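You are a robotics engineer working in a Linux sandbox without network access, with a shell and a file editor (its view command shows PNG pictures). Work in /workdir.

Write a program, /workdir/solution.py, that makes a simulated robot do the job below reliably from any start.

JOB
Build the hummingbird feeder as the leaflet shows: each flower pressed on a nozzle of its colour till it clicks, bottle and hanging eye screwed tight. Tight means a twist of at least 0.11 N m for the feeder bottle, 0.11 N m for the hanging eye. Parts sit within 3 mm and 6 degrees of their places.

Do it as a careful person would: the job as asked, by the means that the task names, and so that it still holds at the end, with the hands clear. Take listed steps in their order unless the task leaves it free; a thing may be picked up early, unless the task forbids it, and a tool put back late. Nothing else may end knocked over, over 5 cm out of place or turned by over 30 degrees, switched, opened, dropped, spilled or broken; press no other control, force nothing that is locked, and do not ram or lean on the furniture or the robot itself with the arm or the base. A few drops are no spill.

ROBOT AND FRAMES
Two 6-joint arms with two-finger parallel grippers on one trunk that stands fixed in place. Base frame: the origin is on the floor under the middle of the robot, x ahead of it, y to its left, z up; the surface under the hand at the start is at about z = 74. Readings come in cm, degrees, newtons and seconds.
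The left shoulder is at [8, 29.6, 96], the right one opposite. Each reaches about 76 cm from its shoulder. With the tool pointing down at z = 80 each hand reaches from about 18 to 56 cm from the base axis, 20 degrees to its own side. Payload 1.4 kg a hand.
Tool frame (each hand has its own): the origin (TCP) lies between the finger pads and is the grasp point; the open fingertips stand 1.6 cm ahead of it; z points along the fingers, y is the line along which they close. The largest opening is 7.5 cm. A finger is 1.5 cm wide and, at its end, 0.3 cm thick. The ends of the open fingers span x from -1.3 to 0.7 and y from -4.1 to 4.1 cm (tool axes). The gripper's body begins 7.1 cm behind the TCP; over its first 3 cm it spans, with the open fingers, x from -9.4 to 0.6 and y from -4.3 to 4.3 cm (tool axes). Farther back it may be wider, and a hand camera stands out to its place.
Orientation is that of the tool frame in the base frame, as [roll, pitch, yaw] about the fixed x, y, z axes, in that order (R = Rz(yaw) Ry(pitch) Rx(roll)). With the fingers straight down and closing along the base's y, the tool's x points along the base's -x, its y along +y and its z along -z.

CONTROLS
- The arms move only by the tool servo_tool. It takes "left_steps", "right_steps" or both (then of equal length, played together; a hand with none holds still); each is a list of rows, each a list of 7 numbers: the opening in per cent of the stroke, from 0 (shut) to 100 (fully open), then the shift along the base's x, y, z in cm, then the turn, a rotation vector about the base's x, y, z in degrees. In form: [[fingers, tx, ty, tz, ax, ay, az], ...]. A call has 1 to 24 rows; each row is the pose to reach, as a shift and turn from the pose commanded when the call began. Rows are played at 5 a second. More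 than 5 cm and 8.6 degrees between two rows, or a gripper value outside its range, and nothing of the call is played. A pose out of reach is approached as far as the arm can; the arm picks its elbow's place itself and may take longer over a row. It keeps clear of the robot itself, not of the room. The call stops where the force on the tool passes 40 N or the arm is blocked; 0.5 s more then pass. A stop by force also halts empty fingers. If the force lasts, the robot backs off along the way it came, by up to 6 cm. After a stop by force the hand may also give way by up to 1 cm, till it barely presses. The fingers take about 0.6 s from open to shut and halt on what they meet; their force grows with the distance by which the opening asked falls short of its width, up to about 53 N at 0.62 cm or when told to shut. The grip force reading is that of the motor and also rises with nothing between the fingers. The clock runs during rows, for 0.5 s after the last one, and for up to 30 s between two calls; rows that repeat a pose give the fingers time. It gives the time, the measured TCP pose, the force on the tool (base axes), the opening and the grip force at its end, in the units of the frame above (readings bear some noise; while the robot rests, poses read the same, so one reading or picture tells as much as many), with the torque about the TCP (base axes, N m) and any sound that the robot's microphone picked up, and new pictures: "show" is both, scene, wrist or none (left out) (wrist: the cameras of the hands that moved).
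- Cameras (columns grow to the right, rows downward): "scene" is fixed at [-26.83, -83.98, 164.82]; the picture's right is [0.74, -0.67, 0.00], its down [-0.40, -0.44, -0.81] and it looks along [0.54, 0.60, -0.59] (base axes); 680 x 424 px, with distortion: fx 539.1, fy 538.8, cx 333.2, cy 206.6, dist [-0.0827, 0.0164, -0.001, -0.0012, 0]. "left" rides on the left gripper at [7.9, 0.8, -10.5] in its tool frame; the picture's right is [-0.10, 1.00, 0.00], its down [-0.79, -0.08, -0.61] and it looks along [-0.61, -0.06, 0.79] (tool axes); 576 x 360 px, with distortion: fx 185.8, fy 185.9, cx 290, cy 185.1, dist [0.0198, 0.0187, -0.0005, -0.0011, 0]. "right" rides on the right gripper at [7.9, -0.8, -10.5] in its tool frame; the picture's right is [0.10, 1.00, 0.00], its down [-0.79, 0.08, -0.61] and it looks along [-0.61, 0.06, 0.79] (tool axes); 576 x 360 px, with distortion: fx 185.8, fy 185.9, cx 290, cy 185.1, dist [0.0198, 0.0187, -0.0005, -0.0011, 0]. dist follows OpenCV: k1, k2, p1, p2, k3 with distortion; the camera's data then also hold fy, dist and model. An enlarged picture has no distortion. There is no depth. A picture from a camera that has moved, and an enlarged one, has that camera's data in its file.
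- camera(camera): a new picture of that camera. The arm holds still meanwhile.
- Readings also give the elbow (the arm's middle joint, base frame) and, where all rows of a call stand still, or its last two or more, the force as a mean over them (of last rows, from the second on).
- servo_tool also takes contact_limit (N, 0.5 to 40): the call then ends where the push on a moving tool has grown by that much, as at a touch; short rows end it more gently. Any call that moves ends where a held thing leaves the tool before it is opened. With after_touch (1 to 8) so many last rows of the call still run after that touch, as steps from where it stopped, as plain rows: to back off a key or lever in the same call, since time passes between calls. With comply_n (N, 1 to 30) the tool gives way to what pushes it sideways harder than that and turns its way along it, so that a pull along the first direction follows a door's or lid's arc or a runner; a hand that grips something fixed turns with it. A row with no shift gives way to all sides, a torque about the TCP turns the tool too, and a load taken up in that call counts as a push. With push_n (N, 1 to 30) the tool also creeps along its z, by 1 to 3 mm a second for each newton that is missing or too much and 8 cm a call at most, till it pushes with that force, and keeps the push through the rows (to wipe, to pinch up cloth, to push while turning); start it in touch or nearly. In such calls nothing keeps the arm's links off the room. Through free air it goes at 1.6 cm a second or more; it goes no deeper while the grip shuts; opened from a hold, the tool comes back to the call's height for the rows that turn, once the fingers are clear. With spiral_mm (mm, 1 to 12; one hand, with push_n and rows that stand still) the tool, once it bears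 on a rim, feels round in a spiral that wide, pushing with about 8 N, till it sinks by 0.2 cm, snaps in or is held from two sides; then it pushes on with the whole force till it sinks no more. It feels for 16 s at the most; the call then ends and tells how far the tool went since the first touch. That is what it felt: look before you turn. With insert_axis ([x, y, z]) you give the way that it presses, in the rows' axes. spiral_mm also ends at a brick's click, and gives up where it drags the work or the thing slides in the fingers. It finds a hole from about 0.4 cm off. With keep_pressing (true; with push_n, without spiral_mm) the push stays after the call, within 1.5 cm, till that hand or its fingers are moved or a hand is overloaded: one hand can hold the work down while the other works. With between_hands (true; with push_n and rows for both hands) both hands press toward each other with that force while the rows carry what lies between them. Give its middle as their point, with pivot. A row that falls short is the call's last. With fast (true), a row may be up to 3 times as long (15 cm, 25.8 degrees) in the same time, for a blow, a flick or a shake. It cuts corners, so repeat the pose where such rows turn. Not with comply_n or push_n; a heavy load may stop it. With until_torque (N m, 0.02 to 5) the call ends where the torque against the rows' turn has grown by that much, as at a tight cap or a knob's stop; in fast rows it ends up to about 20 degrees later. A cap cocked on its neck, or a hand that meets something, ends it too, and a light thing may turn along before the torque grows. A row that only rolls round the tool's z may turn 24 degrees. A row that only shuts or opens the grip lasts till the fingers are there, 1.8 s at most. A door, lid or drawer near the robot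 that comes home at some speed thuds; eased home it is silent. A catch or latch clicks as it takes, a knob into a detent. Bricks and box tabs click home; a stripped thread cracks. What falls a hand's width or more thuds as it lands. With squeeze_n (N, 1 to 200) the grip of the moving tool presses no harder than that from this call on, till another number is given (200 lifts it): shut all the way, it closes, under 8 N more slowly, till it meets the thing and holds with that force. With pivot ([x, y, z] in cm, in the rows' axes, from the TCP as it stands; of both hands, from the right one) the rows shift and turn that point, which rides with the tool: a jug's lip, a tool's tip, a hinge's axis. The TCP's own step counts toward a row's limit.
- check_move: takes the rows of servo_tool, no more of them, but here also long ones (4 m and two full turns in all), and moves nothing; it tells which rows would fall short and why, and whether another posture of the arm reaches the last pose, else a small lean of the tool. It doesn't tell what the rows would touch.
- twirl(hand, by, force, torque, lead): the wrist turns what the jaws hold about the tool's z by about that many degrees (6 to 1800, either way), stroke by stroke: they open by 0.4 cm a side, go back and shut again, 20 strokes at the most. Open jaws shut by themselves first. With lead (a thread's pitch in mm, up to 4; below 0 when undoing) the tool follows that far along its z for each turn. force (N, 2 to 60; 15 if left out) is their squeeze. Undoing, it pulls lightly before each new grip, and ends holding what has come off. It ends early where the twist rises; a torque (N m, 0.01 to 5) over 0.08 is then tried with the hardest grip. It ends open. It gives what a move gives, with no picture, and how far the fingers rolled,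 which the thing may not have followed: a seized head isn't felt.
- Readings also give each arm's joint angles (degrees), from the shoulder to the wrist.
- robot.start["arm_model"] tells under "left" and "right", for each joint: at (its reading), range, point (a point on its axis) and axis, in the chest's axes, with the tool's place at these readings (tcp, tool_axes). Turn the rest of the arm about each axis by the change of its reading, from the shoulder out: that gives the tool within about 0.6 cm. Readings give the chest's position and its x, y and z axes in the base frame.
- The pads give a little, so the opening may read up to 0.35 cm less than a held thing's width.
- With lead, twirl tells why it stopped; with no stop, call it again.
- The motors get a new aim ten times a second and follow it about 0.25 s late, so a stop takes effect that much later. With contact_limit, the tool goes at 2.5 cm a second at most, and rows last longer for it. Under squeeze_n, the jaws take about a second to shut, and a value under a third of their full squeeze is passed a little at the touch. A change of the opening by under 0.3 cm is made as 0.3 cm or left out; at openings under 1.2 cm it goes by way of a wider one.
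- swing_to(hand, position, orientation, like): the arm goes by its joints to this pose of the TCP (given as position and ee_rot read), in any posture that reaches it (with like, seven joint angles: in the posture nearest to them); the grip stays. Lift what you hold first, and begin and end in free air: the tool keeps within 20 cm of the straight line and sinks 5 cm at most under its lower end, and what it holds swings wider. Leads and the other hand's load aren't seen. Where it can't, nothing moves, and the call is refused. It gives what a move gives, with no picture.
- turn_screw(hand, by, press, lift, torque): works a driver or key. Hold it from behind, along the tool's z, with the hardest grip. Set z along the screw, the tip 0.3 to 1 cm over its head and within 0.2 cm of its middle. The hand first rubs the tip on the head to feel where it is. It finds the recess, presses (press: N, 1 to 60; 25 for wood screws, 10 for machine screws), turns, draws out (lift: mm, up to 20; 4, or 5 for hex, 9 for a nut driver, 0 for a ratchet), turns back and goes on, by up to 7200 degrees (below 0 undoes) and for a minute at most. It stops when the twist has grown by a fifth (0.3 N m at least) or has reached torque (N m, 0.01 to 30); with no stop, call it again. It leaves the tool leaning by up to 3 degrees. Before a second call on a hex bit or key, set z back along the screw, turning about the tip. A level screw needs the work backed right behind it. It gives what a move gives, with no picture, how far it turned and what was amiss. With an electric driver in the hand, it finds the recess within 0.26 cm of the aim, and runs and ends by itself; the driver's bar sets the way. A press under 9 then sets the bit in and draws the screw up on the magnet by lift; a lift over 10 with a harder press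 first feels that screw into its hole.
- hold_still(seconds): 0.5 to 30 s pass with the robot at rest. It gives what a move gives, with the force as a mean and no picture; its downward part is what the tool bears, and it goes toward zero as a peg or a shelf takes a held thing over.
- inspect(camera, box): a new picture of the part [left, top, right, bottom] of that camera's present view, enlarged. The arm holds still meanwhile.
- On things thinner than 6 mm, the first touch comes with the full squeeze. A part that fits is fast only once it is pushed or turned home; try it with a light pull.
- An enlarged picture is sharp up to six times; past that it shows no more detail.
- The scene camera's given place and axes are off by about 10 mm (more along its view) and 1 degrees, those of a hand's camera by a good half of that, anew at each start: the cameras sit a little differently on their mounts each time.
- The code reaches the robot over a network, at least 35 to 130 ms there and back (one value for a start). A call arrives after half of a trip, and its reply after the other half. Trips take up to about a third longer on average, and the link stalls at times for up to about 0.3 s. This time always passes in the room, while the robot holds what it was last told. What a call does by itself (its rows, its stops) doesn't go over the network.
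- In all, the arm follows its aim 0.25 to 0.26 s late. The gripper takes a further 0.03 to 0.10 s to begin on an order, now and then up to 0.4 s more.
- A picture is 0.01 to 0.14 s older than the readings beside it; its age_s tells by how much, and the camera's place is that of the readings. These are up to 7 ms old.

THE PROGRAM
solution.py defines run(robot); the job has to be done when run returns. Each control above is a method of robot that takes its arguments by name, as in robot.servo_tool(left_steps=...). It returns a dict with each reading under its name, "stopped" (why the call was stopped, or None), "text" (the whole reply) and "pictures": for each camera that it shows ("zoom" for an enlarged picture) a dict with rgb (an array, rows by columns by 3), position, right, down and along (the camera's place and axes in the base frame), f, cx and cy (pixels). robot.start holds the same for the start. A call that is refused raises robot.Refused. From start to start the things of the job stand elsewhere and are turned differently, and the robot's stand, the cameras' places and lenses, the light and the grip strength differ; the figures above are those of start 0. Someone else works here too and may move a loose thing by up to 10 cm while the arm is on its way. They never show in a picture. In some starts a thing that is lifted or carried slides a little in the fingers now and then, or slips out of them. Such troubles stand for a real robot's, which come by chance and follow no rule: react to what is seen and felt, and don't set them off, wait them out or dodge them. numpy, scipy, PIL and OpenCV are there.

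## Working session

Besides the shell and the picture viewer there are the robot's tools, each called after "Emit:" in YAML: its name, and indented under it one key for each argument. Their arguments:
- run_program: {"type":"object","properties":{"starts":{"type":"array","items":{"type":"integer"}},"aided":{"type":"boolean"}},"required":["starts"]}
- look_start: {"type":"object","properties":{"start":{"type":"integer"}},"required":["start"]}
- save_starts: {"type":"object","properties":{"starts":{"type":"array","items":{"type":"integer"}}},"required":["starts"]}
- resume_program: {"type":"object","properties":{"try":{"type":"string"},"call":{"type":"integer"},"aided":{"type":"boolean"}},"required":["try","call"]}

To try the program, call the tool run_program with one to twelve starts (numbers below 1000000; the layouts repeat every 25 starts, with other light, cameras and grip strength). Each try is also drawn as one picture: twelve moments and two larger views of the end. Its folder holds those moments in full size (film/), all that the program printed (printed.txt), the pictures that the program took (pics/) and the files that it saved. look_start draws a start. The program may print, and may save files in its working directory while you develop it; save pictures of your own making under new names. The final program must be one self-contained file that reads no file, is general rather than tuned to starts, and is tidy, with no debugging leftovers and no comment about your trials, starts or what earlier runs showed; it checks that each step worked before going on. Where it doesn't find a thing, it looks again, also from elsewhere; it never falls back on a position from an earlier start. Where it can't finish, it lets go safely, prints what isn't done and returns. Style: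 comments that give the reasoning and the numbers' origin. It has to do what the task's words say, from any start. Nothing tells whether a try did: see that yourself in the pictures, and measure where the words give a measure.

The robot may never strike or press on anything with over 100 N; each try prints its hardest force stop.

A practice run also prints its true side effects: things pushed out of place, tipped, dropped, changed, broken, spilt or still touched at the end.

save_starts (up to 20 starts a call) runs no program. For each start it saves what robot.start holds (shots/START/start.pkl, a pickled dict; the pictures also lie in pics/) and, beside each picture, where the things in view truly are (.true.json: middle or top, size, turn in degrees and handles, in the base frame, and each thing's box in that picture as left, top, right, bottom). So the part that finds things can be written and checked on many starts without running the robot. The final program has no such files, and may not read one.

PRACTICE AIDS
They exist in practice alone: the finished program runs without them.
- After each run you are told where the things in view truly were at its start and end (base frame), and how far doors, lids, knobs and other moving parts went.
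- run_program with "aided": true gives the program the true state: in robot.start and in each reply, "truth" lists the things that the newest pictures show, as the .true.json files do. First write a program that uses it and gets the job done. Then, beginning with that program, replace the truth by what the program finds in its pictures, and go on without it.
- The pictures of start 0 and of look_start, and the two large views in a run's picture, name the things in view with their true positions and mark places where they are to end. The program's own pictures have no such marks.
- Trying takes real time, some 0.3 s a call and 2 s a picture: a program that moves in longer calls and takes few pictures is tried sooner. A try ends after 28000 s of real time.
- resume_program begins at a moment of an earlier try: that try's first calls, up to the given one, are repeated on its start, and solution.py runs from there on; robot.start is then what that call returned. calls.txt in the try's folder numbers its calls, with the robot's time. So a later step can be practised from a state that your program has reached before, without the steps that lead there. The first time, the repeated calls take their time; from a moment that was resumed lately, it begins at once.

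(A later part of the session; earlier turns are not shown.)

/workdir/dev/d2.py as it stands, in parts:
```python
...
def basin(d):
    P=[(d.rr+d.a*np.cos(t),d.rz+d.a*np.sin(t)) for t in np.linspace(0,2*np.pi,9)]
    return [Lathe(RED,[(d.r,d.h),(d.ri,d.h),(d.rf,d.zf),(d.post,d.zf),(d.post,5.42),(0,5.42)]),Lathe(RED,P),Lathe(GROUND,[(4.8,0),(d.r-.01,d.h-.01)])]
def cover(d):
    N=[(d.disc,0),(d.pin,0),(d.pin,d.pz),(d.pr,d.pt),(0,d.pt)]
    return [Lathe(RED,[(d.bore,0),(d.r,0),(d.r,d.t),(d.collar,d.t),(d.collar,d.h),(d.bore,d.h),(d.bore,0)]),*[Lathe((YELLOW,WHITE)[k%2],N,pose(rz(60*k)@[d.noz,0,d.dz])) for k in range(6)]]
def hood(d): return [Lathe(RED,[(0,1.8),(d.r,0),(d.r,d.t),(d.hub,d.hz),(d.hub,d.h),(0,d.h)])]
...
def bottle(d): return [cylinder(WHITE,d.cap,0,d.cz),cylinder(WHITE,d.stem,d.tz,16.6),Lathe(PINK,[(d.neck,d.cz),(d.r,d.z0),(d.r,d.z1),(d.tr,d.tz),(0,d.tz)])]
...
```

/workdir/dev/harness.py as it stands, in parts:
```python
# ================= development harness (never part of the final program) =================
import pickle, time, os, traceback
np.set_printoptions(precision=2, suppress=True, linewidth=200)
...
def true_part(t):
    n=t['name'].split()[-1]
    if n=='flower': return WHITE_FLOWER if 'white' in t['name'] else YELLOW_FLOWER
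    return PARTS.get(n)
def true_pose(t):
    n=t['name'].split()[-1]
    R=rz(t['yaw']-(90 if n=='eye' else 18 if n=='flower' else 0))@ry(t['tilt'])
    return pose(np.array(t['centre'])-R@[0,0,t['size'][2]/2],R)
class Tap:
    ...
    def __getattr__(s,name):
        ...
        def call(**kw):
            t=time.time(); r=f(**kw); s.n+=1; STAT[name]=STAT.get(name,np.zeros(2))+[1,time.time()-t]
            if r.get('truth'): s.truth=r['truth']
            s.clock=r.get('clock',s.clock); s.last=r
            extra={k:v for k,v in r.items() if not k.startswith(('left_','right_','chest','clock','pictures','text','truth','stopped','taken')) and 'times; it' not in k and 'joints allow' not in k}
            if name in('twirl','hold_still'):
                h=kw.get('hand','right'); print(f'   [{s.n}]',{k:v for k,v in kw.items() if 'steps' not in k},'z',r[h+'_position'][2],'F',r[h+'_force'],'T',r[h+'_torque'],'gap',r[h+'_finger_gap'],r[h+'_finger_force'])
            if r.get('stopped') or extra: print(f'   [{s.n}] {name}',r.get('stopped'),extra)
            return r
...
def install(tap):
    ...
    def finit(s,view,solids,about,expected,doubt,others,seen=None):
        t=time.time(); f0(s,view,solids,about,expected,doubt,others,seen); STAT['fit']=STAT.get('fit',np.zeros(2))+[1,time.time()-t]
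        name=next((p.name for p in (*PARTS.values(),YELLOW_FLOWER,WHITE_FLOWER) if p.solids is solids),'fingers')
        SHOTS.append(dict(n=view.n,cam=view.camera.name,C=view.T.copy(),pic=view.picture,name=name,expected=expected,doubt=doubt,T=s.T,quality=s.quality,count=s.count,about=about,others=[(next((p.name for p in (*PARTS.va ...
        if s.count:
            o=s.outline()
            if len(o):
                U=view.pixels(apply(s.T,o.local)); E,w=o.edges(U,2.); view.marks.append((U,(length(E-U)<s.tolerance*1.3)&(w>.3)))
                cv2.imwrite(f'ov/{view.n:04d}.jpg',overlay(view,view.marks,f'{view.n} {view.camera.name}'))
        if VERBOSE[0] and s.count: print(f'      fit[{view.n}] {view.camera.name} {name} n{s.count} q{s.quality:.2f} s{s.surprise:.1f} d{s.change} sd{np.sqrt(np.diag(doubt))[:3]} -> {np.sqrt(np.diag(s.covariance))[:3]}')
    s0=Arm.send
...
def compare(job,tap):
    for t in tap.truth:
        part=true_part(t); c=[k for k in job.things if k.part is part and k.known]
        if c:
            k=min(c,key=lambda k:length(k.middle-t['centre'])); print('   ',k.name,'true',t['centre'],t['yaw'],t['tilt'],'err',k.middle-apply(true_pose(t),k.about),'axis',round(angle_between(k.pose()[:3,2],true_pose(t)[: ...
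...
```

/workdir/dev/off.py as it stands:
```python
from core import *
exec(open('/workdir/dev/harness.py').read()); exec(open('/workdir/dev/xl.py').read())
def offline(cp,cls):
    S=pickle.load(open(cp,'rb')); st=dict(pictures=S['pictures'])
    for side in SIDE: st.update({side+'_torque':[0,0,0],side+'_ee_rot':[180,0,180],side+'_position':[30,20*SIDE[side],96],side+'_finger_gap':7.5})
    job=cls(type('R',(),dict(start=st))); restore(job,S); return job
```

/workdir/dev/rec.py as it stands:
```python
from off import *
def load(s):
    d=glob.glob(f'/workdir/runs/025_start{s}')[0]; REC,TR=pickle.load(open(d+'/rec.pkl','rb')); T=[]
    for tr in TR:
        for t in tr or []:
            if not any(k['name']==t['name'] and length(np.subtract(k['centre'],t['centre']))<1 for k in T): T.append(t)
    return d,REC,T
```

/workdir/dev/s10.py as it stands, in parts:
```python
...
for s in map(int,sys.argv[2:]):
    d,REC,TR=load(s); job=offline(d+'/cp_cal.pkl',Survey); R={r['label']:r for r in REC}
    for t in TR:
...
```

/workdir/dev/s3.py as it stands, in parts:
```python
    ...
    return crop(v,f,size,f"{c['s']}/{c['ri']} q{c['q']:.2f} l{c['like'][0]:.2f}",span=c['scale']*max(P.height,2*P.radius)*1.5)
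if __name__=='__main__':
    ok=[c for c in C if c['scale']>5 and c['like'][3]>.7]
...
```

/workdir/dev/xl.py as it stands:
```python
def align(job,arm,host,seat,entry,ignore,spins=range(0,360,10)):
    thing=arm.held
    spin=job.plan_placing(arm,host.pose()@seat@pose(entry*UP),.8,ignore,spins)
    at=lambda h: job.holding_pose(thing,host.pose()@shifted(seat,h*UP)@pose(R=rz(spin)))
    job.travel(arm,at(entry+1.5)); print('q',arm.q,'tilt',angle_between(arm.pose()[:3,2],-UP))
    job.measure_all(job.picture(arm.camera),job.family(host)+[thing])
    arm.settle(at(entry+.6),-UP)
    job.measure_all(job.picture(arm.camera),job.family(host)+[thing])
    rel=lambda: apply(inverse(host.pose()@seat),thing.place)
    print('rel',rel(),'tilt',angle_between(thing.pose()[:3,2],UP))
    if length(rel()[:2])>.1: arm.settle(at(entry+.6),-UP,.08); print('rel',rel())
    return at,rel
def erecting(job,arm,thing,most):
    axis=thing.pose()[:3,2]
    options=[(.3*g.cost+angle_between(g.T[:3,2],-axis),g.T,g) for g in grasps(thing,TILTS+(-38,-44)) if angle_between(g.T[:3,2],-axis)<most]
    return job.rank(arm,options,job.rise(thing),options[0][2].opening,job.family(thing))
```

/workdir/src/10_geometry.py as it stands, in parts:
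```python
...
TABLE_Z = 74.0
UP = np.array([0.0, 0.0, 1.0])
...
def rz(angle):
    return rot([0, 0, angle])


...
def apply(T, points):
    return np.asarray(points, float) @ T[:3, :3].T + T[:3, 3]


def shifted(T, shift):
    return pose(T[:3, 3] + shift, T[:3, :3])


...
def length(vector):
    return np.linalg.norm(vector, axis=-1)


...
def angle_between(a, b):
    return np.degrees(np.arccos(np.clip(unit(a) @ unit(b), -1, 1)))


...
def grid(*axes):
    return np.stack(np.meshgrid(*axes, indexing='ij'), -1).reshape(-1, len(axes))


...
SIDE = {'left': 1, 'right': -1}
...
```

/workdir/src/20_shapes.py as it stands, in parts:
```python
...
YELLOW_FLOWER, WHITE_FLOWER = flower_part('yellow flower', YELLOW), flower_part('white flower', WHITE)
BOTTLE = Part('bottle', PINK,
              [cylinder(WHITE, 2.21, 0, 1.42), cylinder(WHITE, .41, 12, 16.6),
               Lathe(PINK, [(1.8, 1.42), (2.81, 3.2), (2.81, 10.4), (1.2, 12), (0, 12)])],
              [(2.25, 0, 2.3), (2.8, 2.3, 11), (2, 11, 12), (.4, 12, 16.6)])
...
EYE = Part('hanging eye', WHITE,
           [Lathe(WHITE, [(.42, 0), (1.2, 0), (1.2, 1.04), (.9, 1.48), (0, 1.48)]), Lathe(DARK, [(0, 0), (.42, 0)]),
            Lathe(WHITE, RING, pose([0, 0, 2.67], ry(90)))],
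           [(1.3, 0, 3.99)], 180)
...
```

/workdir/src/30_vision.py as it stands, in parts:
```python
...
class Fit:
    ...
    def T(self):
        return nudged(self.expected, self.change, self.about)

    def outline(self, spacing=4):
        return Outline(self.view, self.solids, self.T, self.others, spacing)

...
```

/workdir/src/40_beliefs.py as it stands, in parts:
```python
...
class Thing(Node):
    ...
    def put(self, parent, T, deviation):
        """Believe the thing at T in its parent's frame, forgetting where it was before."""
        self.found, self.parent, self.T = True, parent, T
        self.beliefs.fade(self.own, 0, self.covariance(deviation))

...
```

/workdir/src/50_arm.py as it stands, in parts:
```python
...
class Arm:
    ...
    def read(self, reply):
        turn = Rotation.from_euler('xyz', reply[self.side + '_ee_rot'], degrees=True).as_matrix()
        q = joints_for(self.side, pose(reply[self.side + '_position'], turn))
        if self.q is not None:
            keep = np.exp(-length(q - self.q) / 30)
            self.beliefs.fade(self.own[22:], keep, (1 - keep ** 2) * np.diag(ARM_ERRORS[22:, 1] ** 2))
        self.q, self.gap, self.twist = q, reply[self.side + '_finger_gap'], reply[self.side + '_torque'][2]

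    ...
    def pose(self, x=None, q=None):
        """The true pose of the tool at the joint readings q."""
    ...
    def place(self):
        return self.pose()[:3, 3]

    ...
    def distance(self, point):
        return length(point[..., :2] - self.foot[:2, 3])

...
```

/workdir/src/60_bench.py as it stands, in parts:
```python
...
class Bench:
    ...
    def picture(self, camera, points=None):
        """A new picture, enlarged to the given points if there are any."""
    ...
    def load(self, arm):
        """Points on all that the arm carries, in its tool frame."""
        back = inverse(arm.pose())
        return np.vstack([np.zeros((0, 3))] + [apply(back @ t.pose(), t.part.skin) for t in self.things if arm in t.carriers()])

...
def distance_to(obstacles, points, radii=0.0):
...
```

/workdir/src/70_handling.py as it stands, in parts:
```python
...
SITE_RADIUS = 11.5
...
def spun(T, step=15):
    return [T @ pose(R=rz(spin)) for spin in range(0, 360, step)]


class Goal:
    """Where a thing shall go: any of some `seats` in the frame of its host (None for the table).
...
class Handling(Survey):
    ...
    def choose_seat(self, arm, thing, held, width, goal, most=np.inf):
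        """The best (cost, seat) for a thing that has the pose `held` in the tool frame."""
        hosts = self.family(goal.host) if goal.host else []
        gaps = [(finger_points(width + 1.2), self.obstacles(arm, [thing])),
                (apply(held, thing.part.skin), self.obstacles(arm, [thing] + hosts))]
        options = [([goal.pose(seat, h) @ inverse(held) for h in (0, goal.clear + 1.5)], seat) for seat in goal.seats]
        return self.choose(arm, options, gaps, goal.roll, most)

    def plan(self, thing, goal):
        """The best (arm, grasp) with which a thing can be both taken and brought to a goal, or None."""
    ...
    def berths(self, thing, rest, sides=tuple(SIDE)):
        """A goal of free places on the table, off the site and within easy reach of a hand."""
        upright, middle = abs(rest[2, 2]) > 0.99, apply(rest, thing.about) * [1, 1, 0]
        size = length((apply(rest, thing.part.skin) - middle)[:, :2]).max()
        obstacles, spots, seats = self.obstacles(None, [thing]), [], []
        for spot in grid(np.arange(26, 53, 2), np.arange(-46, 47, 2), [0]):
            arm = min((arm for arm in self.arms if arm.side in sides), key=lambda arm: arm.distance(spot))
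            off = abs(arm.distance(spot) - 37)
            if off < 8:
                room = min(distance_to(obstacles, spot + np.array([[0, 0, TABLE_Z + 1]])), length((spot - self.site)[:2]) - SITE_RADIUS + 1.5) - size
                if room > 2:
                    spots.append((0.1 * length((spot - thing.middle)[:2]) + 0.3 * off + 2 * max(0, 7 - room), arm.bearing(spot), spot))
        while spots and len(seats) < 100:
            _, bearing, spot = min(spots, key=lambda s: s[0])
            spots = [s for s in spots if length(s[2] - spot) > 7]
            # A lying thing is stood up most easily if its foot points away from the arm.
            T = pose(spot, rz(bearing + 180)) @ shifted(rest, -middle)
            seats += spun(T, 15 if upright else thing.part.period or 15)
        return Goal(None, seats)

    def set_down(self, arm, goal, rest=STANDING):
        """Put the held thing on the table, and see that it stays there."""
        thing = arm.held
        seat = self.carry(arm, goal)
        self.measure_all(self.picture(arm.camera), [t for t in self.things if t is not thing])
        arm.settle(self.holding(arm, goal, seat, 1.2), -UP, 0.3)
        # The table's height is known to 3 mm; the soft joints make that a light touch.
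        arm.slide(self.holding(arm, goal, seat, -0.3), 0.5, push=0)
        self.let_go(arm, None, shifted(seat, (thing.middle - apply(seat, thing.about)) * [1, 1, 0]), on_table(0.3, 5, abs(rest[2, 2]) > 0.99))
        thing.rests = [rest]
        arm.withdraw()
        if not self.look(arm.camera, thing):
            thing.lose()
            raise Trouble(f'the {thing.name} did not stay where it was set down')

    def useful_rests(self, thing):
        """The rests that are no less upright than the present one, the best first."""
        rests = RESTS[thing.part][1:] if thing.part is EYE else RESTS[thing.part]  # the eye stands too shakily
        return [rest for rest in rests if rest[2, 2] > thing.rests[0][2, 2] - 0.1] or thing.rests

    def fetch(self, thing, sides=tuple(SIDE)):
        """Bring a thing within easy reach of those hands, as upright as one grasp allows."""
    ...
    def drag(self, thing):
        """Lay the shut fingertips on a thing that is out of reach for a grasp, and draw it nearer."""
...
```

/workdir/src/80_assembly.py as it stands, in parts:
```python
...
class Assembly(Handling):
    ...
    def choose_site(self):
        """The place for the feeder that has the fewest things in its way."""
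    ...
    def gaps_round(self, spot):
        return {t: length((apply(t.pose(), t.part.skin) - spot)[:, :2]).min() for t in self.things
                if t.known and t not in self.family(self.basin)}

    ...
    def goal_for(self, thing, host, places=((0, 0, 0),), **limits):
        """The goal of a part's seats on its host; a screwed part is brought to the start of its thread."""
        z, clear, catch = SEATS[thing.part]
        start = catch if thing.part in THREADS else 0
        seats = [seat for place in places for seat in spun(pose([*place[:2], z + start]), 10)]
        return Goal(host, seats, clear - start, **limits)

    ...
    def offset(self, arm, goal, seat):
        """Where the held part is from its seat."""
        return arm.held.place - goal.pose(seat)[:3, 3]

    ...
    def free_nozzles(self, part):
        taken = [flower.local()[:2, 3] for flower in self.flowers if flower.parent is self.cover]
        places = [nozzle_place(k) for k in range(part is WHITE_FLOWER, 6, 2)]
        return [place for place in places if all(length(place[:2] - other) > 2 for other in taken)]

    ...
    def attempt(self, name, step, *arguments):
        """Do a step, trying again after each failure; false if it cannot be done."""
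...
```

```bash
cd /workdir; df -h . /tmp | cat; du -sh runs; ls -la runs/025_start25/pics | head -8; cat > dev/h2.py <<'E'

# ---- whole-job harness
import io
class Pk(pickle.Pickler):
    def persistent_id(s,o):
        if isinstance(o,Tap): return ('tap',)
        if isinstance(o,Part): return ('g',next(k for k,v in globals().items() if v is o))
        if isinstance(o,type) and globals().get(o.__name__) is o and o.__name__!='Rotation': return ('g',o.__name__)
        if isinstance(o,np.ndarray):
            if o is STANDING: return ('g','STANDING')
            if o.ndim==3 and o.size>10000: return ('none',)
class Un(pickle.Unpickler):
    def persistent_load(s,p): return s.tap if p[0]=='tap' else None if p[0]=='none' else globals()[p[1]]
def save_job(job,tap,name,left):
    with open(f'cp_{name.replace(" ","_")}.pkl','wb') as f: Pk(f).dump((job,tap.n,left))
def load_job(path,tap):
    u=Un(open(path,'rb')); u.tap=tap; job,n,left=u.load()
    if tap is not None: tap.n=n
    return job,left
def truth_of(tap,thing):
    c=[t for t in tap.truth or [] if true_part(t) is thing.part]
    return min(c,key=lambda t:length(thing.middle-t['centre'])) if c else None
def rel_err(tap,a,b):
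    ta,tb=truth_of(tap,a),truth_of(tap,b)
    if not(ta and tb): return ''
    A,B=true_pose(ta),true_pose(tb)
    return f'err{(a.place-b.place)-(A[:3,3]-B[:3,3])} tilt{ta["tilt"]}'
def trace(cls,name,after=None):
    f=getattr(cls,name)
    def g(s,*a,**k):
        tap=s.robot; desc=' '.join(getattr(x,'name',None) or getattr(x,'side',None) or (f'{x.thing.name} slant{x.slant:.0f} tilt{angle_between(x.T[:3,2],-UP):.0f} at{x.T[:3,3].round().astype(int)}' if isinstance(x,Grasp) else '') for x in a)
        if after is None: print(f'  [{tap.n}] {name} {desc}')
        r=f(s,*a,**k)
        if after: print(f'  [{tap.n}] {name} {desc}',after(s,tap,r,*a))
        return r
    setattr(cls,name,g)
def instrument():
    for n in('pick','fetch','draw','recover','put_away','regrip'): trace(Assembly,n)
    trace(Assembly,'close_on',lambda s,tap,r,arm,g:f'gap {arm.gap}')
    trace(Assembly,'carry',lambda s,tap,r,arm,g:f'q{arm.q.round().astype(int)} tilt{angle_between(arm.pose()[:3,2],-UP):.0f} slid{s.beliefs.x[arm.held.own]}')
    trace(Assembly,'align',lambda s,tap,r,arm,goal,seat,*a:f'off{s.offset(arm,goal,seat)} '+rel_err(tap,arm.held,goal.host))
    trace(Assembly,'thread_on',lambda s,tap,r,arm,goal,*a:f'off{s.offset(arm,goal,r)}')
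    trace(Assembly,'press',lambda s,tap,r,arm:f'{r} F{tap.last[arm.side+"_force"]}')
    trace(Assembly,'height_of',lambda s,tap,r,arm,t:f'{r:.2f} '+rel_err(tap,t,t.parent))
    trace(Assembly,'set_down',lambda s,tap,r,*a:'')
    trace(Assembly,'stroke',lambda s,tap,r,arm,host,push:f'push{push} {r} z{arm.place[2]:.2f} {s.turned[BOTTLE]}/{s.turned[EYE]}')
def whole(robot,resume=None,stop=None):
    tap=Tap(robot); install(tap); instrument()
    if resume: job,left=load_job(resume,tap)
    else: job=Assembly(tap); left=len(job.steps())
    steps=job.steps()[-left:]
    while steps:
        name=steps[0][0]; print('STEP',name,'call',tap.n,'clock',tap.clock)
        if not job.attempt(*steps[0]): break
        steps.pop(0); save_job(job,tap,name,len(steps)); print('DONE',name,'call',tap.n)
        if name.startswith('find') and tap.truth: compare(job,tap)
        if name==stop: break
    else: job.attempt('clearing the hands',job.clear_hands)
    job.picture(job.scene,apply(job.basin.pose(),grid([-9,9],[-9,9],[0,25])))
    print('END left:',[s[0] for s in steps],'calls',tap.n,'clock',tap.clock)
E
python3 - <<'E'
p='/workdir/dev/harness.py'; s=open(p).read()
s=s.replace("pic=view.picture,name=name","name=name")
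s=s.replace("""        SHOTS.append(dict(""","""        if s.count and seen is None and view.camera.name and sys._getframe(1).f_code.co_name=='match': SHOTS.append(dict(""")
s=s.replace("import pickle, time, os, traceback","import pickle, time, os, traceback, sys")
s=s.replace("""        if s.count:
            o=s.outline()""","""        quiet=sys._getframe(1).f_code.co_name=='fit_near'
        if s.count and not quiet:
            o=s.outline()""")
s=s.replace("if VERBOSE[0] and s.count: print","if VERBOSE[0] and not quiet: print")
s=s.replace("{np.sqrt(np.diag(s.covariance))[:3]}')","{np.sqrt(np.diag(s.covariance))[:3] if s.count else 0}')")
s=s.replace("""            extra={k:v for k,v in r.items() if not k.startswith(('left_','right_','chest','clock','pictures','text','truth','stopped','taken'))""","""            extra={k:v for k,v in r.items() if not k.startswith(('left_','right_','chest','clock','pictures','text','truth','stopped','taken'))""")
open(p,'w').write(s)
E
sed -i 's#dev/harness.py dev/xl.py#dev/harness.py dev/h2.py#' dev/mk
sed -i "s#exec(open('/workdir/dev/xl.py').read())#exec(open('/workdir/dev/h2.py').read())#" dev/off.py
echo 'def experiment(robot): whole(robot)' > dev/f1.py; dev/mk f1.py; grep -n "SHOTS.append" dev/harness.py | cut -c1-200
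```

```text
Filesystem      Size  Used Avail Use% Mounted on
/dev/vda        252G  2.6G   79G   4% /
/dev/vda        252G  2.6G   79G   4% /
964M	runs
total 10320
drwxr-xr-x 2 agent agent   4096 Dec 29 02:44 .
drwxr-xr-x 5 agent agent   4096 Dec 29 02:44 ..
-rw-r--r-- 1 agent agent    274 Jan  1  1970 000_left.json
-rw-r--r-- 1 agent agent 301731 Jan  1  1970 000_left.png
-rw-r--r-- 1 agent agent    275 Jan  1  1970 000_right.json
-rw-r--r-- 1 agent agent 266994 Jan  1  1970 000_right.png
-rw-r--r-- 1 agent agent    274 Jan  1  1970 000_scene.json
47:        if s.count and seen is None and view.camera.name and sys._getframe(1).f_code.co_name=='match': SHOTS.append(dict(n=view.n,cam=view.camera.name,C=view.T.copy(),name=name,expected=expected,do
```

```bash
cd /workdir/dev; cat > p1.py <<'E'
from rec import *
def setup(s):
    d,REC,TR=load(s); job=offline(d+'/cp_cal.pkl',Assembly)
    for t in TR:
        part=true_part(t); th=next((k for k in job.things if k.part is part and not k.found),None)
        if th: th.put(None,true_pose(t),[.04,.04,.03,.3,.3,1])
    return job
def virtual(job,thing,goal,log):
    for _ in range(5):
        p=job.plan(thing,goal)
        if p:
            arm,g=p; seat=job.choose_seat(arm,thing,g.held,g.width,goal)[1]
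            log.append(f'{arm.side[0]}{g.slant:.0f}'); return seat
        if not vfetch(job,thing,goal.sides,log): return None
def vfetch(job,thing,sides,log):
    for rest in job.useful_rests(thing):
        b=job.berths(thing,rest,sides); p=job.plan(thing,b)
        if p:
            arm,g=p; seat=job.choose_seat(arm,thing,g.held,g.width,b)[1]; thing.put(None,seat,np.zeros(6)); thing.rests=[rest]
            log.append(f'fetch({arm.side[0]}{g.slant:.0f}>{seat[0,3]:.0f},{seat[1,3]:.0f}{"" if rest is STANDING else " lying"})'); return True
    def draw(arm,thing,T,pull):
        log.append(f'drag({arm.side[0]} t{angle_between(T[:3,2],-UP):.0f} {length(pull):.0f})'); thing.put(None,shifted(thing.pose(),pull),np.zeros(6))
    job.draw=draw
    try: job.drag(thing); return True
    except Trouble as e: log.append('FAIL '+str(e))
if __name__=='__main__':
  for s in map(int,sys.argv[1:]):
    job=setup(s); t0=time.time(); job.choose_site(); log=[str(job.site[:2])]
    for _ in range(4):
        thing,gap=min(job.gaps_round(job.site).items(),key=lambda i:i[1])
        if gap<SITE_RADIUS-1: log.append('clear '+thing.name); vfetch(job,thing,('right',) if thing is job.bottle else tuple(SIDE),log)
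    log.append('| basin'); job.basin.put(None,virtual(job,job.basin,Goal(None,spun(pose(job.site))),log),np.zeros(6))
    def go(t,host,places=((0,0,0),),**k):
        log.append('| '+t.name[:6]); seat=virtual(job,t,job.goal_for(t,host,places,**k),log)
        if seat is None: log.append('NONE'); seat=pose(places[0])
        seat=seat.copy(); seat[2,3]=SEATS[t.part][0]; t.put(host,seat,np.zeros(6))
    go(job.cover,job.basin,slants=(-22,55))
    for part in (YELLOW_FLOWER,)*3+(WHITE_FLOWER,)*3:
        f=min([f for f in job.flowers if f.part is part and f.parent is None],key=lambda f:min(a.distance(f.place) for a in job.arms))
        go(f,job.cover,job.free_nozzles(part),slants=(-12,22))
    go(job.bottle,job.basin,slants=(-3,3),sides=('right',),roll=106); go(job.hood,job.bottle,slants=(-22,55)); go(job.cup,job.bottle,slants=(-22,55)); go(job.eye,job.bottle,slants=(-88,88))
    print(s-25,round(time.time()-t0),' '.join(log),flush=True)
E
export OMP_NUM_THREADS=1; (python3 p1.py 25 26 27 28 29 30 > /tmp/a.txt 2>&1 &  python3 p1.py 31 32 33 34 35 36 > /tmp/b.txt 2>&1; wait); cat /tmp/a.txt /tmp/b.txt
```

```text
0 2 [28.5 -6. ] | basin l-0 | cover l30 | yellow l-0 | yellow l-0 | yellow l-10 | white  l-0 | white  l-0 | white  drag(l t50 11) fetch(l30>42,38) l-0 | bottle fetch(r-42>36,-30) r-0 | hood r-0 | ant cu r-0 | hangin r-58
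1 2 [28.5 -4. ] clear bottle fetch(r-42>36,-32) | basin r30 | cover l30 | yellow l-0 | yellow l-0 | yellow l20 | white  l-0 | white  l-0 | white  l-0 | bottle r-0 | hood r-10 | ant cu r-0 | hangin r86
2 4 [28.5 -6. ] | basin r-0 | cover l-0 | yellow l-0 | yellow l-0 | yellow drag(l t56 11) fetch(l38>40,16) l-0 | white  l-0 | white  fetch(l44>48,20) l-0 | white  fetch(l48>44,30) l10 | bottle drag(l t56 11) fetch(r70>50,-24) r-0 | hood r48 | ant cu r-0 | hangin fetch(r136>32,11 lying) fetch(l-106>50,32 lying) l-58
3 2 [28.5 -6. ] clear bottle fetch(l70>36,-32) | basin r30 | cover r-0 | yellow l-0 | yellow l-0 | yellow l-10 | white  l-0 | white  l-0 | white  fetch(l-20>42,22) l-0 | bottle r-0 | hood r10 | ant cu r-0 | hangin r68
4 3 [28.5 -5. ] clear bottle fetch(r-46>38,-22) | basin r-0 | cover l-0 | yellow l-0 | yellow l-0 | yellow fetch(l38>44,30) l-0 | white  l-0 | white  fetch(l30>46,14) l-0 | white  fetch(l38>48,20) l-0 | bottle r-0 | hood r10 | ant cu r-0 | hangin r68
5 3 [28.5 -6. ] | basin r30 | cover l-0 | yellow l-0 | yellow l-0 | yellow l-0 | white  l-0 | white  l-0 | white  fetch(l30>50,26) l-0 | bottle fetch(l-46>26,10) r-0 | hood r-0 | ant cu r-0 | hangin fetch(r106>32,11 lying) fetch(l-106>50,32 lying) l-58
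6 2 [28.5 -6. ] | basin r-0 | cover l20 | yellow l-0 | yellow l-0 | yellow fetch(l30>48,18) l-10 | white  l-0 | white  l-0 | white  l-0 | bottle fetch(r70>38,-46) r-0 | hood r20 | ant cu r-0 | hangin r68
7 3 [28.5 -6. ] | basin r-0 | cover l-0 | yellow l-0 | yellow fetch(r44>42,-20) r-0 | yellow drag(l t50 11) fetch(l30>42,8) l-10 | white  l-0 | white  l-0 | white  l-0 | bottle fetch(r-42>42,-38) r-0 | hood r38 | ant cu r10 | hangin r-58
8 3 [28.5 -6. ] clear bottle fetch(r52>42,-22) | basin r30 | cover l-0 | yellow l-0 | yellow l-0 | yellow fetch(l44>46,14) l10 | white  l-0 | white  l-0 | white  l-0 | bottle r-0 | hood r-0 | ant cu r-0 | hangin r-58
9 3 [28.5 -6. ] clear cover fetch(l-0>50,38) | basin r-0 | cover l-0 | yellow l-0 | yellow l-0 | yellow fetch(r38>48,16) l-0 | white  l-0 | white  l-0 | white  fetch(l38>46,14) l-0 | bottle fetch(r60>50,-30) r-0 | hood r20 | ant cu r-0 | hangin r68
10 2 [28.5 -6. ] | basin l-0 | cover l38 | yellow l-0 | yellow l-0 | yellow l20 | white  l-0 | white  l-0 | white  fetch(l38>44,30) l10 | bottle fetch(r60>42,-38) r-0 | hood r30 | ant cu r-0 | hangin l-58
11 3 [28.5 -6. ] | basin r-0 | cover r-20 | yellow l-0 | yellow l-0 | yellow l20 | white  l-0 | white  l10 | white  fetch(l-20>42,24) l-10 | bottle drag(r t20 11) fetch(r70>40,-46) r-0 | hood r38 | ant cu r-0 | hangin fetch(r-106>44,-36 lying) r-58
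```

```bash
cd /workdir/dev; cat > p2.py <<'E'
from p1 import *
job=setup(35); job.choose_site(); which=sys.argv[1]
for t in job.things: t.found=False
job.basin.put(None,pose(job.site),np.zeros(6)); job.cover.put(job.basin,pose(2.62*UP),np.zeros(6))
if which=='eye':
    job.bottle.put(job.basin,pose(4.4*UP),np.zeros(6)); job.hood.put(job.bottle,pose(10.35*UP),np.zeros(6)); job.cup.put(job.bottle,pose(13.75*UP),np.zeros(6))
thing=getattr(job,which); rest=RESTS[thing.part][1]
print('foot heading rel. to outward:',list(range(0,360,20)))
for r in (28,32,36,40,44,48,52,56,60,64):
    row=[]
    for h in range(0,360,20):
        spot=np.r_[job.right.foot[:2,3],0]+rz(-5)@[r,0,0]
        thing.put(None,pose(spot,rz(-5+h+180))@shifted(rest,-apply(rest,thing.about)*[1,1,0]),np.zeros(6))
        goal=job.goal_for(thing,job.bottle,slants=(-88,88)) if which=='eye' else job.berths(thing,STANDING,('right',))
        p=job.plan(thing,goal); row.append(f'{p[0].side[0]}{p[1].slant:4.0f}' if p else '   . ')
    print(r,' '.join(row),flush=True)
E
export OMP_NUM_THREADS=1; (python3 p2.py eye > /tmp/a.txt 2>&1 &  python3 p2.py bottle > /tmp/b.txt 2>&1; wait); cat /tmp/a.txt /tmp/b.txt; grep -h "in hand\|^q \|tilt" /workdir/runs/022*/log.txt /workdir/runs/023*/log.txt | tail -5 | cut -c1-150
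```

```text
foot heading rel. to outward: [0, 20, 40, 60, 80, 100, 120, 140, 160, 180, 200, 220, 240, 260, 280, 300, 320, 340]
28 r -58 r -58 r -58 r  68 r  68 r  68 r  68 r  68 r  68 r  68 r  68 r  68 r  68 r  68 r  68 r  68 r -58 r -58
32 r -58 r -58 r -58 r -58 r  68 r  68 r  68 r  68 r  76 r  76 r  76 r  68 r  68 r  68 r  68 r -58 r -58 r -58
36 r -58 r -58 r -58 r -58 r  68 r  68 r  68 r  76 r  86 r  86 r  86 r  76 r  68 r  68 r  68 r -58 r -58 r -58
40 r -58 r -58 r -58 r -58 r  68 r  68 r  76 r  86 r  86    .  r  86 r  86 r  76 r  68 r  68 r -58 r -58 r -58
44 r -58 r -58 r -58 r -58 r  68 r  68 r  86    .     .     .     .     .  r  86 r  68 r  68 r -58 r -58 r -58
48 r -58 r -58 r -58 r -58 r  68 r -68    .     .     .     .     .     .     .  r  76 r  68 r -58 r -58 r -58
52 r -58 r -58 r -58 r -58 r  68    .     .     .     .     .     .     .     .     .  r  68 r -58 r -58 r -58
56 r -58 r -58 r -58 r -58    .     .     .     .     .     .     .     .     .     .     .  r -58 r -58 r -58
60 r -58 r -58 r -58 r  68    .     .     .     .     .     .     .     .     .     .     .  r  68 r -58 r -58
64 r -58 r -58 r -58    .     .     .     .     .     .     .     .     .     .     .     .     .  r -58 r -58
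foot heading rel. to outward: [0, 20, 40, 60, 80, 100, 120, 140, 160, 180, 200, 220, 240, 260, 280, 300, 320, 340]
28 r -70 r -70 r -60 r  52 r  52 r  52 r  52 r  52 r  60 r  60 r  60 r  52 r  52 r  52 r  52 r  52 r -52 r -70
32 r -52 r -52 r -46 r  52 r  52 r  52 r  52 r  60 r  70 r  70 r  70 r  60 r  52 r  52 r  52 r  52 r -46 r -46
36 r -46 r -46 r -46 r  52 r  52 r  52 r  52 r  60 r  70 r  80 r  70 r  60 r  52 r  52 r  52 r  52 r -46 r -46
40 r -46 r -46 r -46 r  52 r  52 r  52 r  60 r  70 r  80 r  80 r  80 r  70 r  60 r  52 r  52 r  52 r -46 r -46
44 r -42 r -42 r -42 r  52 r  52 r  52 r  60 r  80    .     .     .  r  80 r  60 r  52 r  52 r  52 r -42 r -42
48 r -42 r -42 r -42 r  52 r  52 r  52 r  70 r  80    .     .     .  r  80 r  70 r  52 r  52 r  52 r -42 r -42
52 r -42 r -42 r -42 r  52 r  52 r  60 r  80    .     .     .     .     .  r  80 r  60 r  52 r  52 r -42 r -42
56 r -42 r -42 r -42 r  52 r  52 r -60    .     .     .     .     .     .     .  r -60 r  52 r  52 r -42 r -42
60 r -42 r -42 r -42 r  52 r -46 r -80    .     .     .     .     .     .     .  r -80 r -46 r  52 r -42 r -42
64 r -42 r -42 r -42 r -42    .     .     .     .     .     .     .     .     .     .     .  r -42 r -42 r -42
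in hand 61.13513628617079 [ 0.88 -0.03 -0.48]
q [ 73.76  29.53  98.91  77.2  -59.78  58.4 ] tilt 61.88475238204632
rel [-0.11 -0.01  0.56] tilt 0.512560463754158
```

```bash
cd /workdir; python3 - <<'E'
p='/workdir/src/70_handling.py'; s=open(p).read()
a=s.index("        upright, middle = abs(rest[2, 2]) > 0.99, apply(rest, thing.about)"); b=s.index("    def set_down(")
s=s[:a]+'''        upright, rest = abs(rest[2, 2]) > 0.99, shifted(rest, -apply(rest, thing.about) * [1, 1, 0])
        size = length(apply(rest, thing.part.skin)[:, :2]).max()
        obstacles, spots, seats = self.obstacles(None, [thing]), [], []
        for spot in grid(np.arange(26, 53, 2), np.arange(-46, 47, 2), [0]):
            arm = min((arm for arm in self.arms if arm.side in sides), key=lambda arm: arm.distance(spot))
            # At about 36 cm from its foot, an arm can tilt its hand furthest to all sides.
            off, from_site = abs(arm.distance(spot) - 36), length((spot - self.site)[:2])
            room = min(distance_to(obstacles, spot + [[0, 0, TABLE_Z + 1]]), from_site - SITE_RADIUS + 1.5) - size
            if off < (8 if upright else 5) and room > 2:
                cost = 0.1 * length((spot - thing.middle)[:2]) + 0.3 * off + 2 * max(0, 7 - room) + 0.3 * max(0, 28 - from_site)
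                spots.append((cost + self.whim * self.random.random() / 2, arm.bearing(spot), spot))
        for _ in range(4):
            if spots:
                _, bearing, spot = min(spots, key=lambda s: s[0])
                spots = [s for s in spots if length(s[2] - spot) > 7]
                # A lying thing can be stood up unless its foot points at the arm.
                for turn in [0] if upright else (180, 140, -140, 100, -100, 70, -70):
                    seats += spun(pose(spot, rz(bearing + turn)) @ rest, 15 if upright else thing.part.period or 20)
        return Goal(None, seats)

'''+s[b:]
open(p,'w').write(s)
E
cd dev; export OMP_NUM_THREADS=1; (python3 p1.py 27 30 > /tmp/a.txt 2>&1 &  python3 p1.py 36 33 > /tmp/b.txt 2>&1; wait); cat /tmp/a.txt /tmp/b.txt; ./mk f1.py
```

```text
2 4 [28.5 -6. ] | basin r-0 | cover l-0 | yellow l-0 | yellow l-0 | yellow drag(l t56 11) fetch(l38>40,20) l-0 | white  l-0 | white  fetch(l44>46,16) l-0 | white  fetch(l48>42,22) l10 | bottle fetch(r90>35,-32 lying) fetch(r52>40,-42) r-0 | hood r48 | ant cu r-0 | hangin fetch(r136>39,18 lying) l68
5 3 [28.5 -6. ] | basin r30 | cover l-0 | yellow l-0 | yellow l-0 | yellow l-0 | white  l-0 | white  l-0 | white  fetch(l30>46,20) l-0 | bottle fetch(r52>42,-30) r-0 | hood r-0 | ant cu r-0 | hangin fetch(r106>39,-40 lying) r68
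11 3 [28.5 -6. ] | basin r-0 | cover r-20 | yellow l-0 | yellow l-0 | yellow l20 | white  l-0 | white  l10 | white  fetch(l-20>40,20) l-10 | bottle fetch(r90>36,-26 lying) fetch(r52>42,-32) r-0 | hood r38 | ant cu r-0 | hangin fetch(r-106>44,-30 lying) r-58
8 3 [28.5 -6. ] clear bottle fetch(r52>42,-30) | basin r30 | cover l-0 | yellow l-0 | yellow l-0 | yellow fetch(l44>48,20) l10 | white  l-0 | white  l-0 | white  l-0 | bottle r-0 | hood r-0 | ant cu r-0 | hangin r-58
```

Emit:
run_program:
  starts: [60,51,53]
  aided: true

```text
start 60: the program ran to its end; ended at 372 s after 285 calls; force stops 0; side effects: none; picture: runs/026_start60/film.png
truly, at the start (base frame, cm): feeder basin middle [34.2, 1.1, 76.7], turned -49.0 degrees; feeder cover middle [63.6, 5.3, 74.9], turned 80.0 degrees; rain hood middle [63.2, -15.2, 75.7], turned -91.0 degrees; ant cup middle [42.8, -22.2, 75.0], turned -12.0 degrees; yellow feeder flower middle [58.8, 18.0, 75.0], turned -136.0 degrees; white feeder flower middle [32.9, 17.4, 75.0], turned -37.0 degrees; yellow feeder flower middle [56.0, 31.7, 75.0], turned 20.0 degrees; white feeder flower middle [28.5, 37.0, 75.0], turned 98.0 degrees; yellow feeder flower middle [50.8, 41.0, 75.0], turned -179.0 degrees; white feeder flower middle [67.6, 35.3, 75.0], turned 25.0 degrees; feeder bottle middle [38.5, -34.3, 76.8], turned 39.0 degrees; hanging eye middle [51.7, -10.0, 74.9], turned -126.0 degrees; table football ball middle [63.6, -29.8, 76.3], turned 59.0 degrees; small wooden dish middle [63.8, -30.2, 75.4], turned -109.0 degrees
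truly, at the end (base frame, cm): feeder basin middle [28.8, -6.7, 76.7], turned -60.0 degrees; feeder cover middle [28.8, -6.7, 77.5], turned 46.0 degrees; rain hood middle [63.2, -15.2, 75.7], turned -91.0 degrees; ant cup middle [42.8, -22.2, 75.0], turned -12.0 degrees; yellow feeder flower middle [25.9, -11.8, 78.0], turned 100.0 degrees; white feeder flower middle [32.9, 17.4, 75.0], turned -37.0 degrees; yellow feeder flower middle [27.5, -2.0, 78.0], turned 10.0 degrees; white feeder flower middle [28.5, 37.0, 75.0], turned 98.0 degrees; yellow feeder flower middle [33.6, -8.0, 78.0], turned 137.0 degrees; white feeder flower middle [67.6, 35.3, 75.0], turned 25.0 degrees; feeder bottle middle [38.5, -34.3, 76.8], turned 39.0 degrees; hanging eye middle [51.7, -10.0, 74.9], turned -126.0 degrees; table football ball middle [63.6, -29.8, 76.3], turned 59.0 degrees; small wooden dish middle [63.8, -30.2, 75.4], turned -109.0 degrees; corner post middle [40.3, -84.4, 80.3], turned 0.0 degrees
solution.py:216: RuntimeWarning: invalid value encountered in divide
  directions.append(np.cross(UP, ring) / r)
END left: ['yellow flower 3', 'white flower 1', 'white flower 2', 'white flower 3', 'bottle', 'hood', 'ant cup', 'hanging eye'] calls 285 clock 363.5
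stat {'route': [23.0, 1.0], 'servo_tool': [173.0, 461.0], 'inspect': [74.0, 73.0], 'fit': [576.0, 28.0], 'camera': [38.0, 37.0]} real 619

start 51: the program ran to its end; ended at 421 s after 296 calls; force stops 0; side effects: feeder flower is still touched; picture: runs/026_start51/film.png
truly, at the start (base frame, cm): feeder basin middle [62.2, -7.7, 76.7], turned -106.0 degrees; feeder cover middle [63.9, 15.2, 74.9], turned 158.0 degrees; rain hood middle [61.2, -27.7, 75.7], turned -99.0 degrees; ant cup middle [45.8, -34.8, 75.0], turned -55.0 degrees; yellow feeder flower middle [35.8, 11.2, 75.0], turned -41.0 degrees; white feeder flower middle [50.1, 17.3, 75.0], turned -37.0 degrees; yellow feeder flower middle [52.2, 8.2, 75.0], turned 4.0 degrees; white feeder flower middle [55.3, 32.7, 75.0], turned -81.0 degrees; yellow feeder flower middle [62.6, 35.7, 75.0], turned 91.0 degrees; white feeder flower middle [53.9, 42.4, 75.0], turned 50.0 degrees; feeder bottle middle [37.6, -3.7, 76.8], turned -157.0 degrees; hanging eye middle [45.3, -15.1, 74.9], turned 149.0 degrees
truly, at the end (base frame, cm): feeder basin middle [28.5, -3.1, 76.7], turned -31.0 degrees; feeder cover middle [28.5, -3.1, 77.5], turned -56.0 degrees; rain hood middle [61.2, -27.7, 75.7], turned -99.0 degrees; ant cup middle [45.8, -34.8, 75.0], turned -55.0 degrees; yellow feeder flower middle [31.2, -7.2, 78.0], turned -60.0 degrees; white feeder flower middle [39.9, 17.2, 76.9], turned 13.0 degrees; yellow feeder flower middle [30.6, 1.3, 78.0], turned 22.0 degrees; white feeder flower middle [55.3, 32.7, 75.0], turned -81.0 degrees; yellow feeder flower middle [23.6, -3.4, 78.0], turned -95.0 degrees; white feeder flower middle [53.9, 42.4, 75.0], turned 50.0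 degrees; feeder bottle middle [34.7, -33.8, 82.3], turned 54.0 degrees; hanging eye middle [45.3, -15.1, 74.9], turned 149.0 degrees
solution.py:216: RuntimeWarning: invalid value encountered in divide
  directions.append(np.cross(UP, ring) / r)
END left: ['white flower 1', 'white flower 2', 'white flower 3', 'bottle', 'hood', 'ant cup', 'hanging eye'] calls 296 clock 420.8
stat {'route': [39.0, 3.0], 'servo_tool': [174.0, 474.0], 'inspect': [88.0, 81.0], 'fit': [444.0, 20.0], 'camera': [34.0, 30.0]} real 623

start 53: the program ran to its end; ended at 871 s after 619 calls; force stops 0; side effects: none; picture: runs/026_start53/film.png
truly, at the start (base frame, cm): feeder basin middle [61.8, -6.8, 76.7], turned 103.0 degrees; feeder cover middle [25.2, 13.7, 74.9], turned 97.0 degrees; rain hood middle [58.2, -29.1, 75.7], turned 145.0 degrees; ant cup middle [45.5, -15.5, 75.0], turned -95.0 degrees; yellow feeder flower middle [55.3, 17.5, 75.0], turned 125.0 degrees; white feeder flower middle [49.1, 18.7, 75.0], turned 147.0 degrees; yellow feeder flower middle [35.0, 26.9, 75.0], turned 122.0 degrees; white feeder flower middle [48.7, 29.5, 75.0], turned 0.0 degrees; yellow feeder flower middle [62.1, 24.2, 75.0], turned -54.0 degrees; white feeder flower middle [63.5, 31.5, 75.0], turned -48.0 degrees; feeder bottle middle [39.1, 1.2, 76.8], turned 7.0 degrees; hanging eye middle [43.4, -23.2, 74.9], turned 13.0 degrees
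truly, at the end (base frame, cm): feeder basin middle [28.8, -8.5, 76.7], turned -65.0 degrees; feeder cover middle [28.7, -8.5, 77.5], turned -104.0 degrees; rain hood middle [28.7, -8.5, 90.5], turned -120.0 degrees; ant cup middle [28.7, -8.5, 93.2], turned -68.0 degrees; yellow feeder flower middle [25.2, -5.1, 78.0], turned -73.0 degrees; white feeder flower middle [29.9, -3.7, 78.0], turned -71.0 degrees; white feeder flower middle [32.3, -11.8, 78.0], turned 161.0 degrees; yellow feeder flower middle [33.4, -7.1, 78.0], turned -118.0 degrees; white feeder flower middle [24.0, -9.8, 78.0], turned 120.0 degrees; feeder bottle middle [28.8, -8.5, 86.7], turned -51.0 degrees; hanging eye middle [53.3, 10.3, 75.3], turned 73.0 degrees; leaflet middle [84.6, -8.3, 87.3], turned -88.0 degrees
solution.py:216: RuntimeWarning: invalid value encountered in divide
  directions.append(np.cross(UP, ring) / r)
END left: ['hanging eye'] calls 619 clock 870.4
stat {'route': [60.0, 6.0], 'servo_tool': [362.0, 1170.0], 'inspect': [174.0, 185.0], 'fit': [1883.0, 73.0], 'camera': [83.0, 66.0]} real 1533
```

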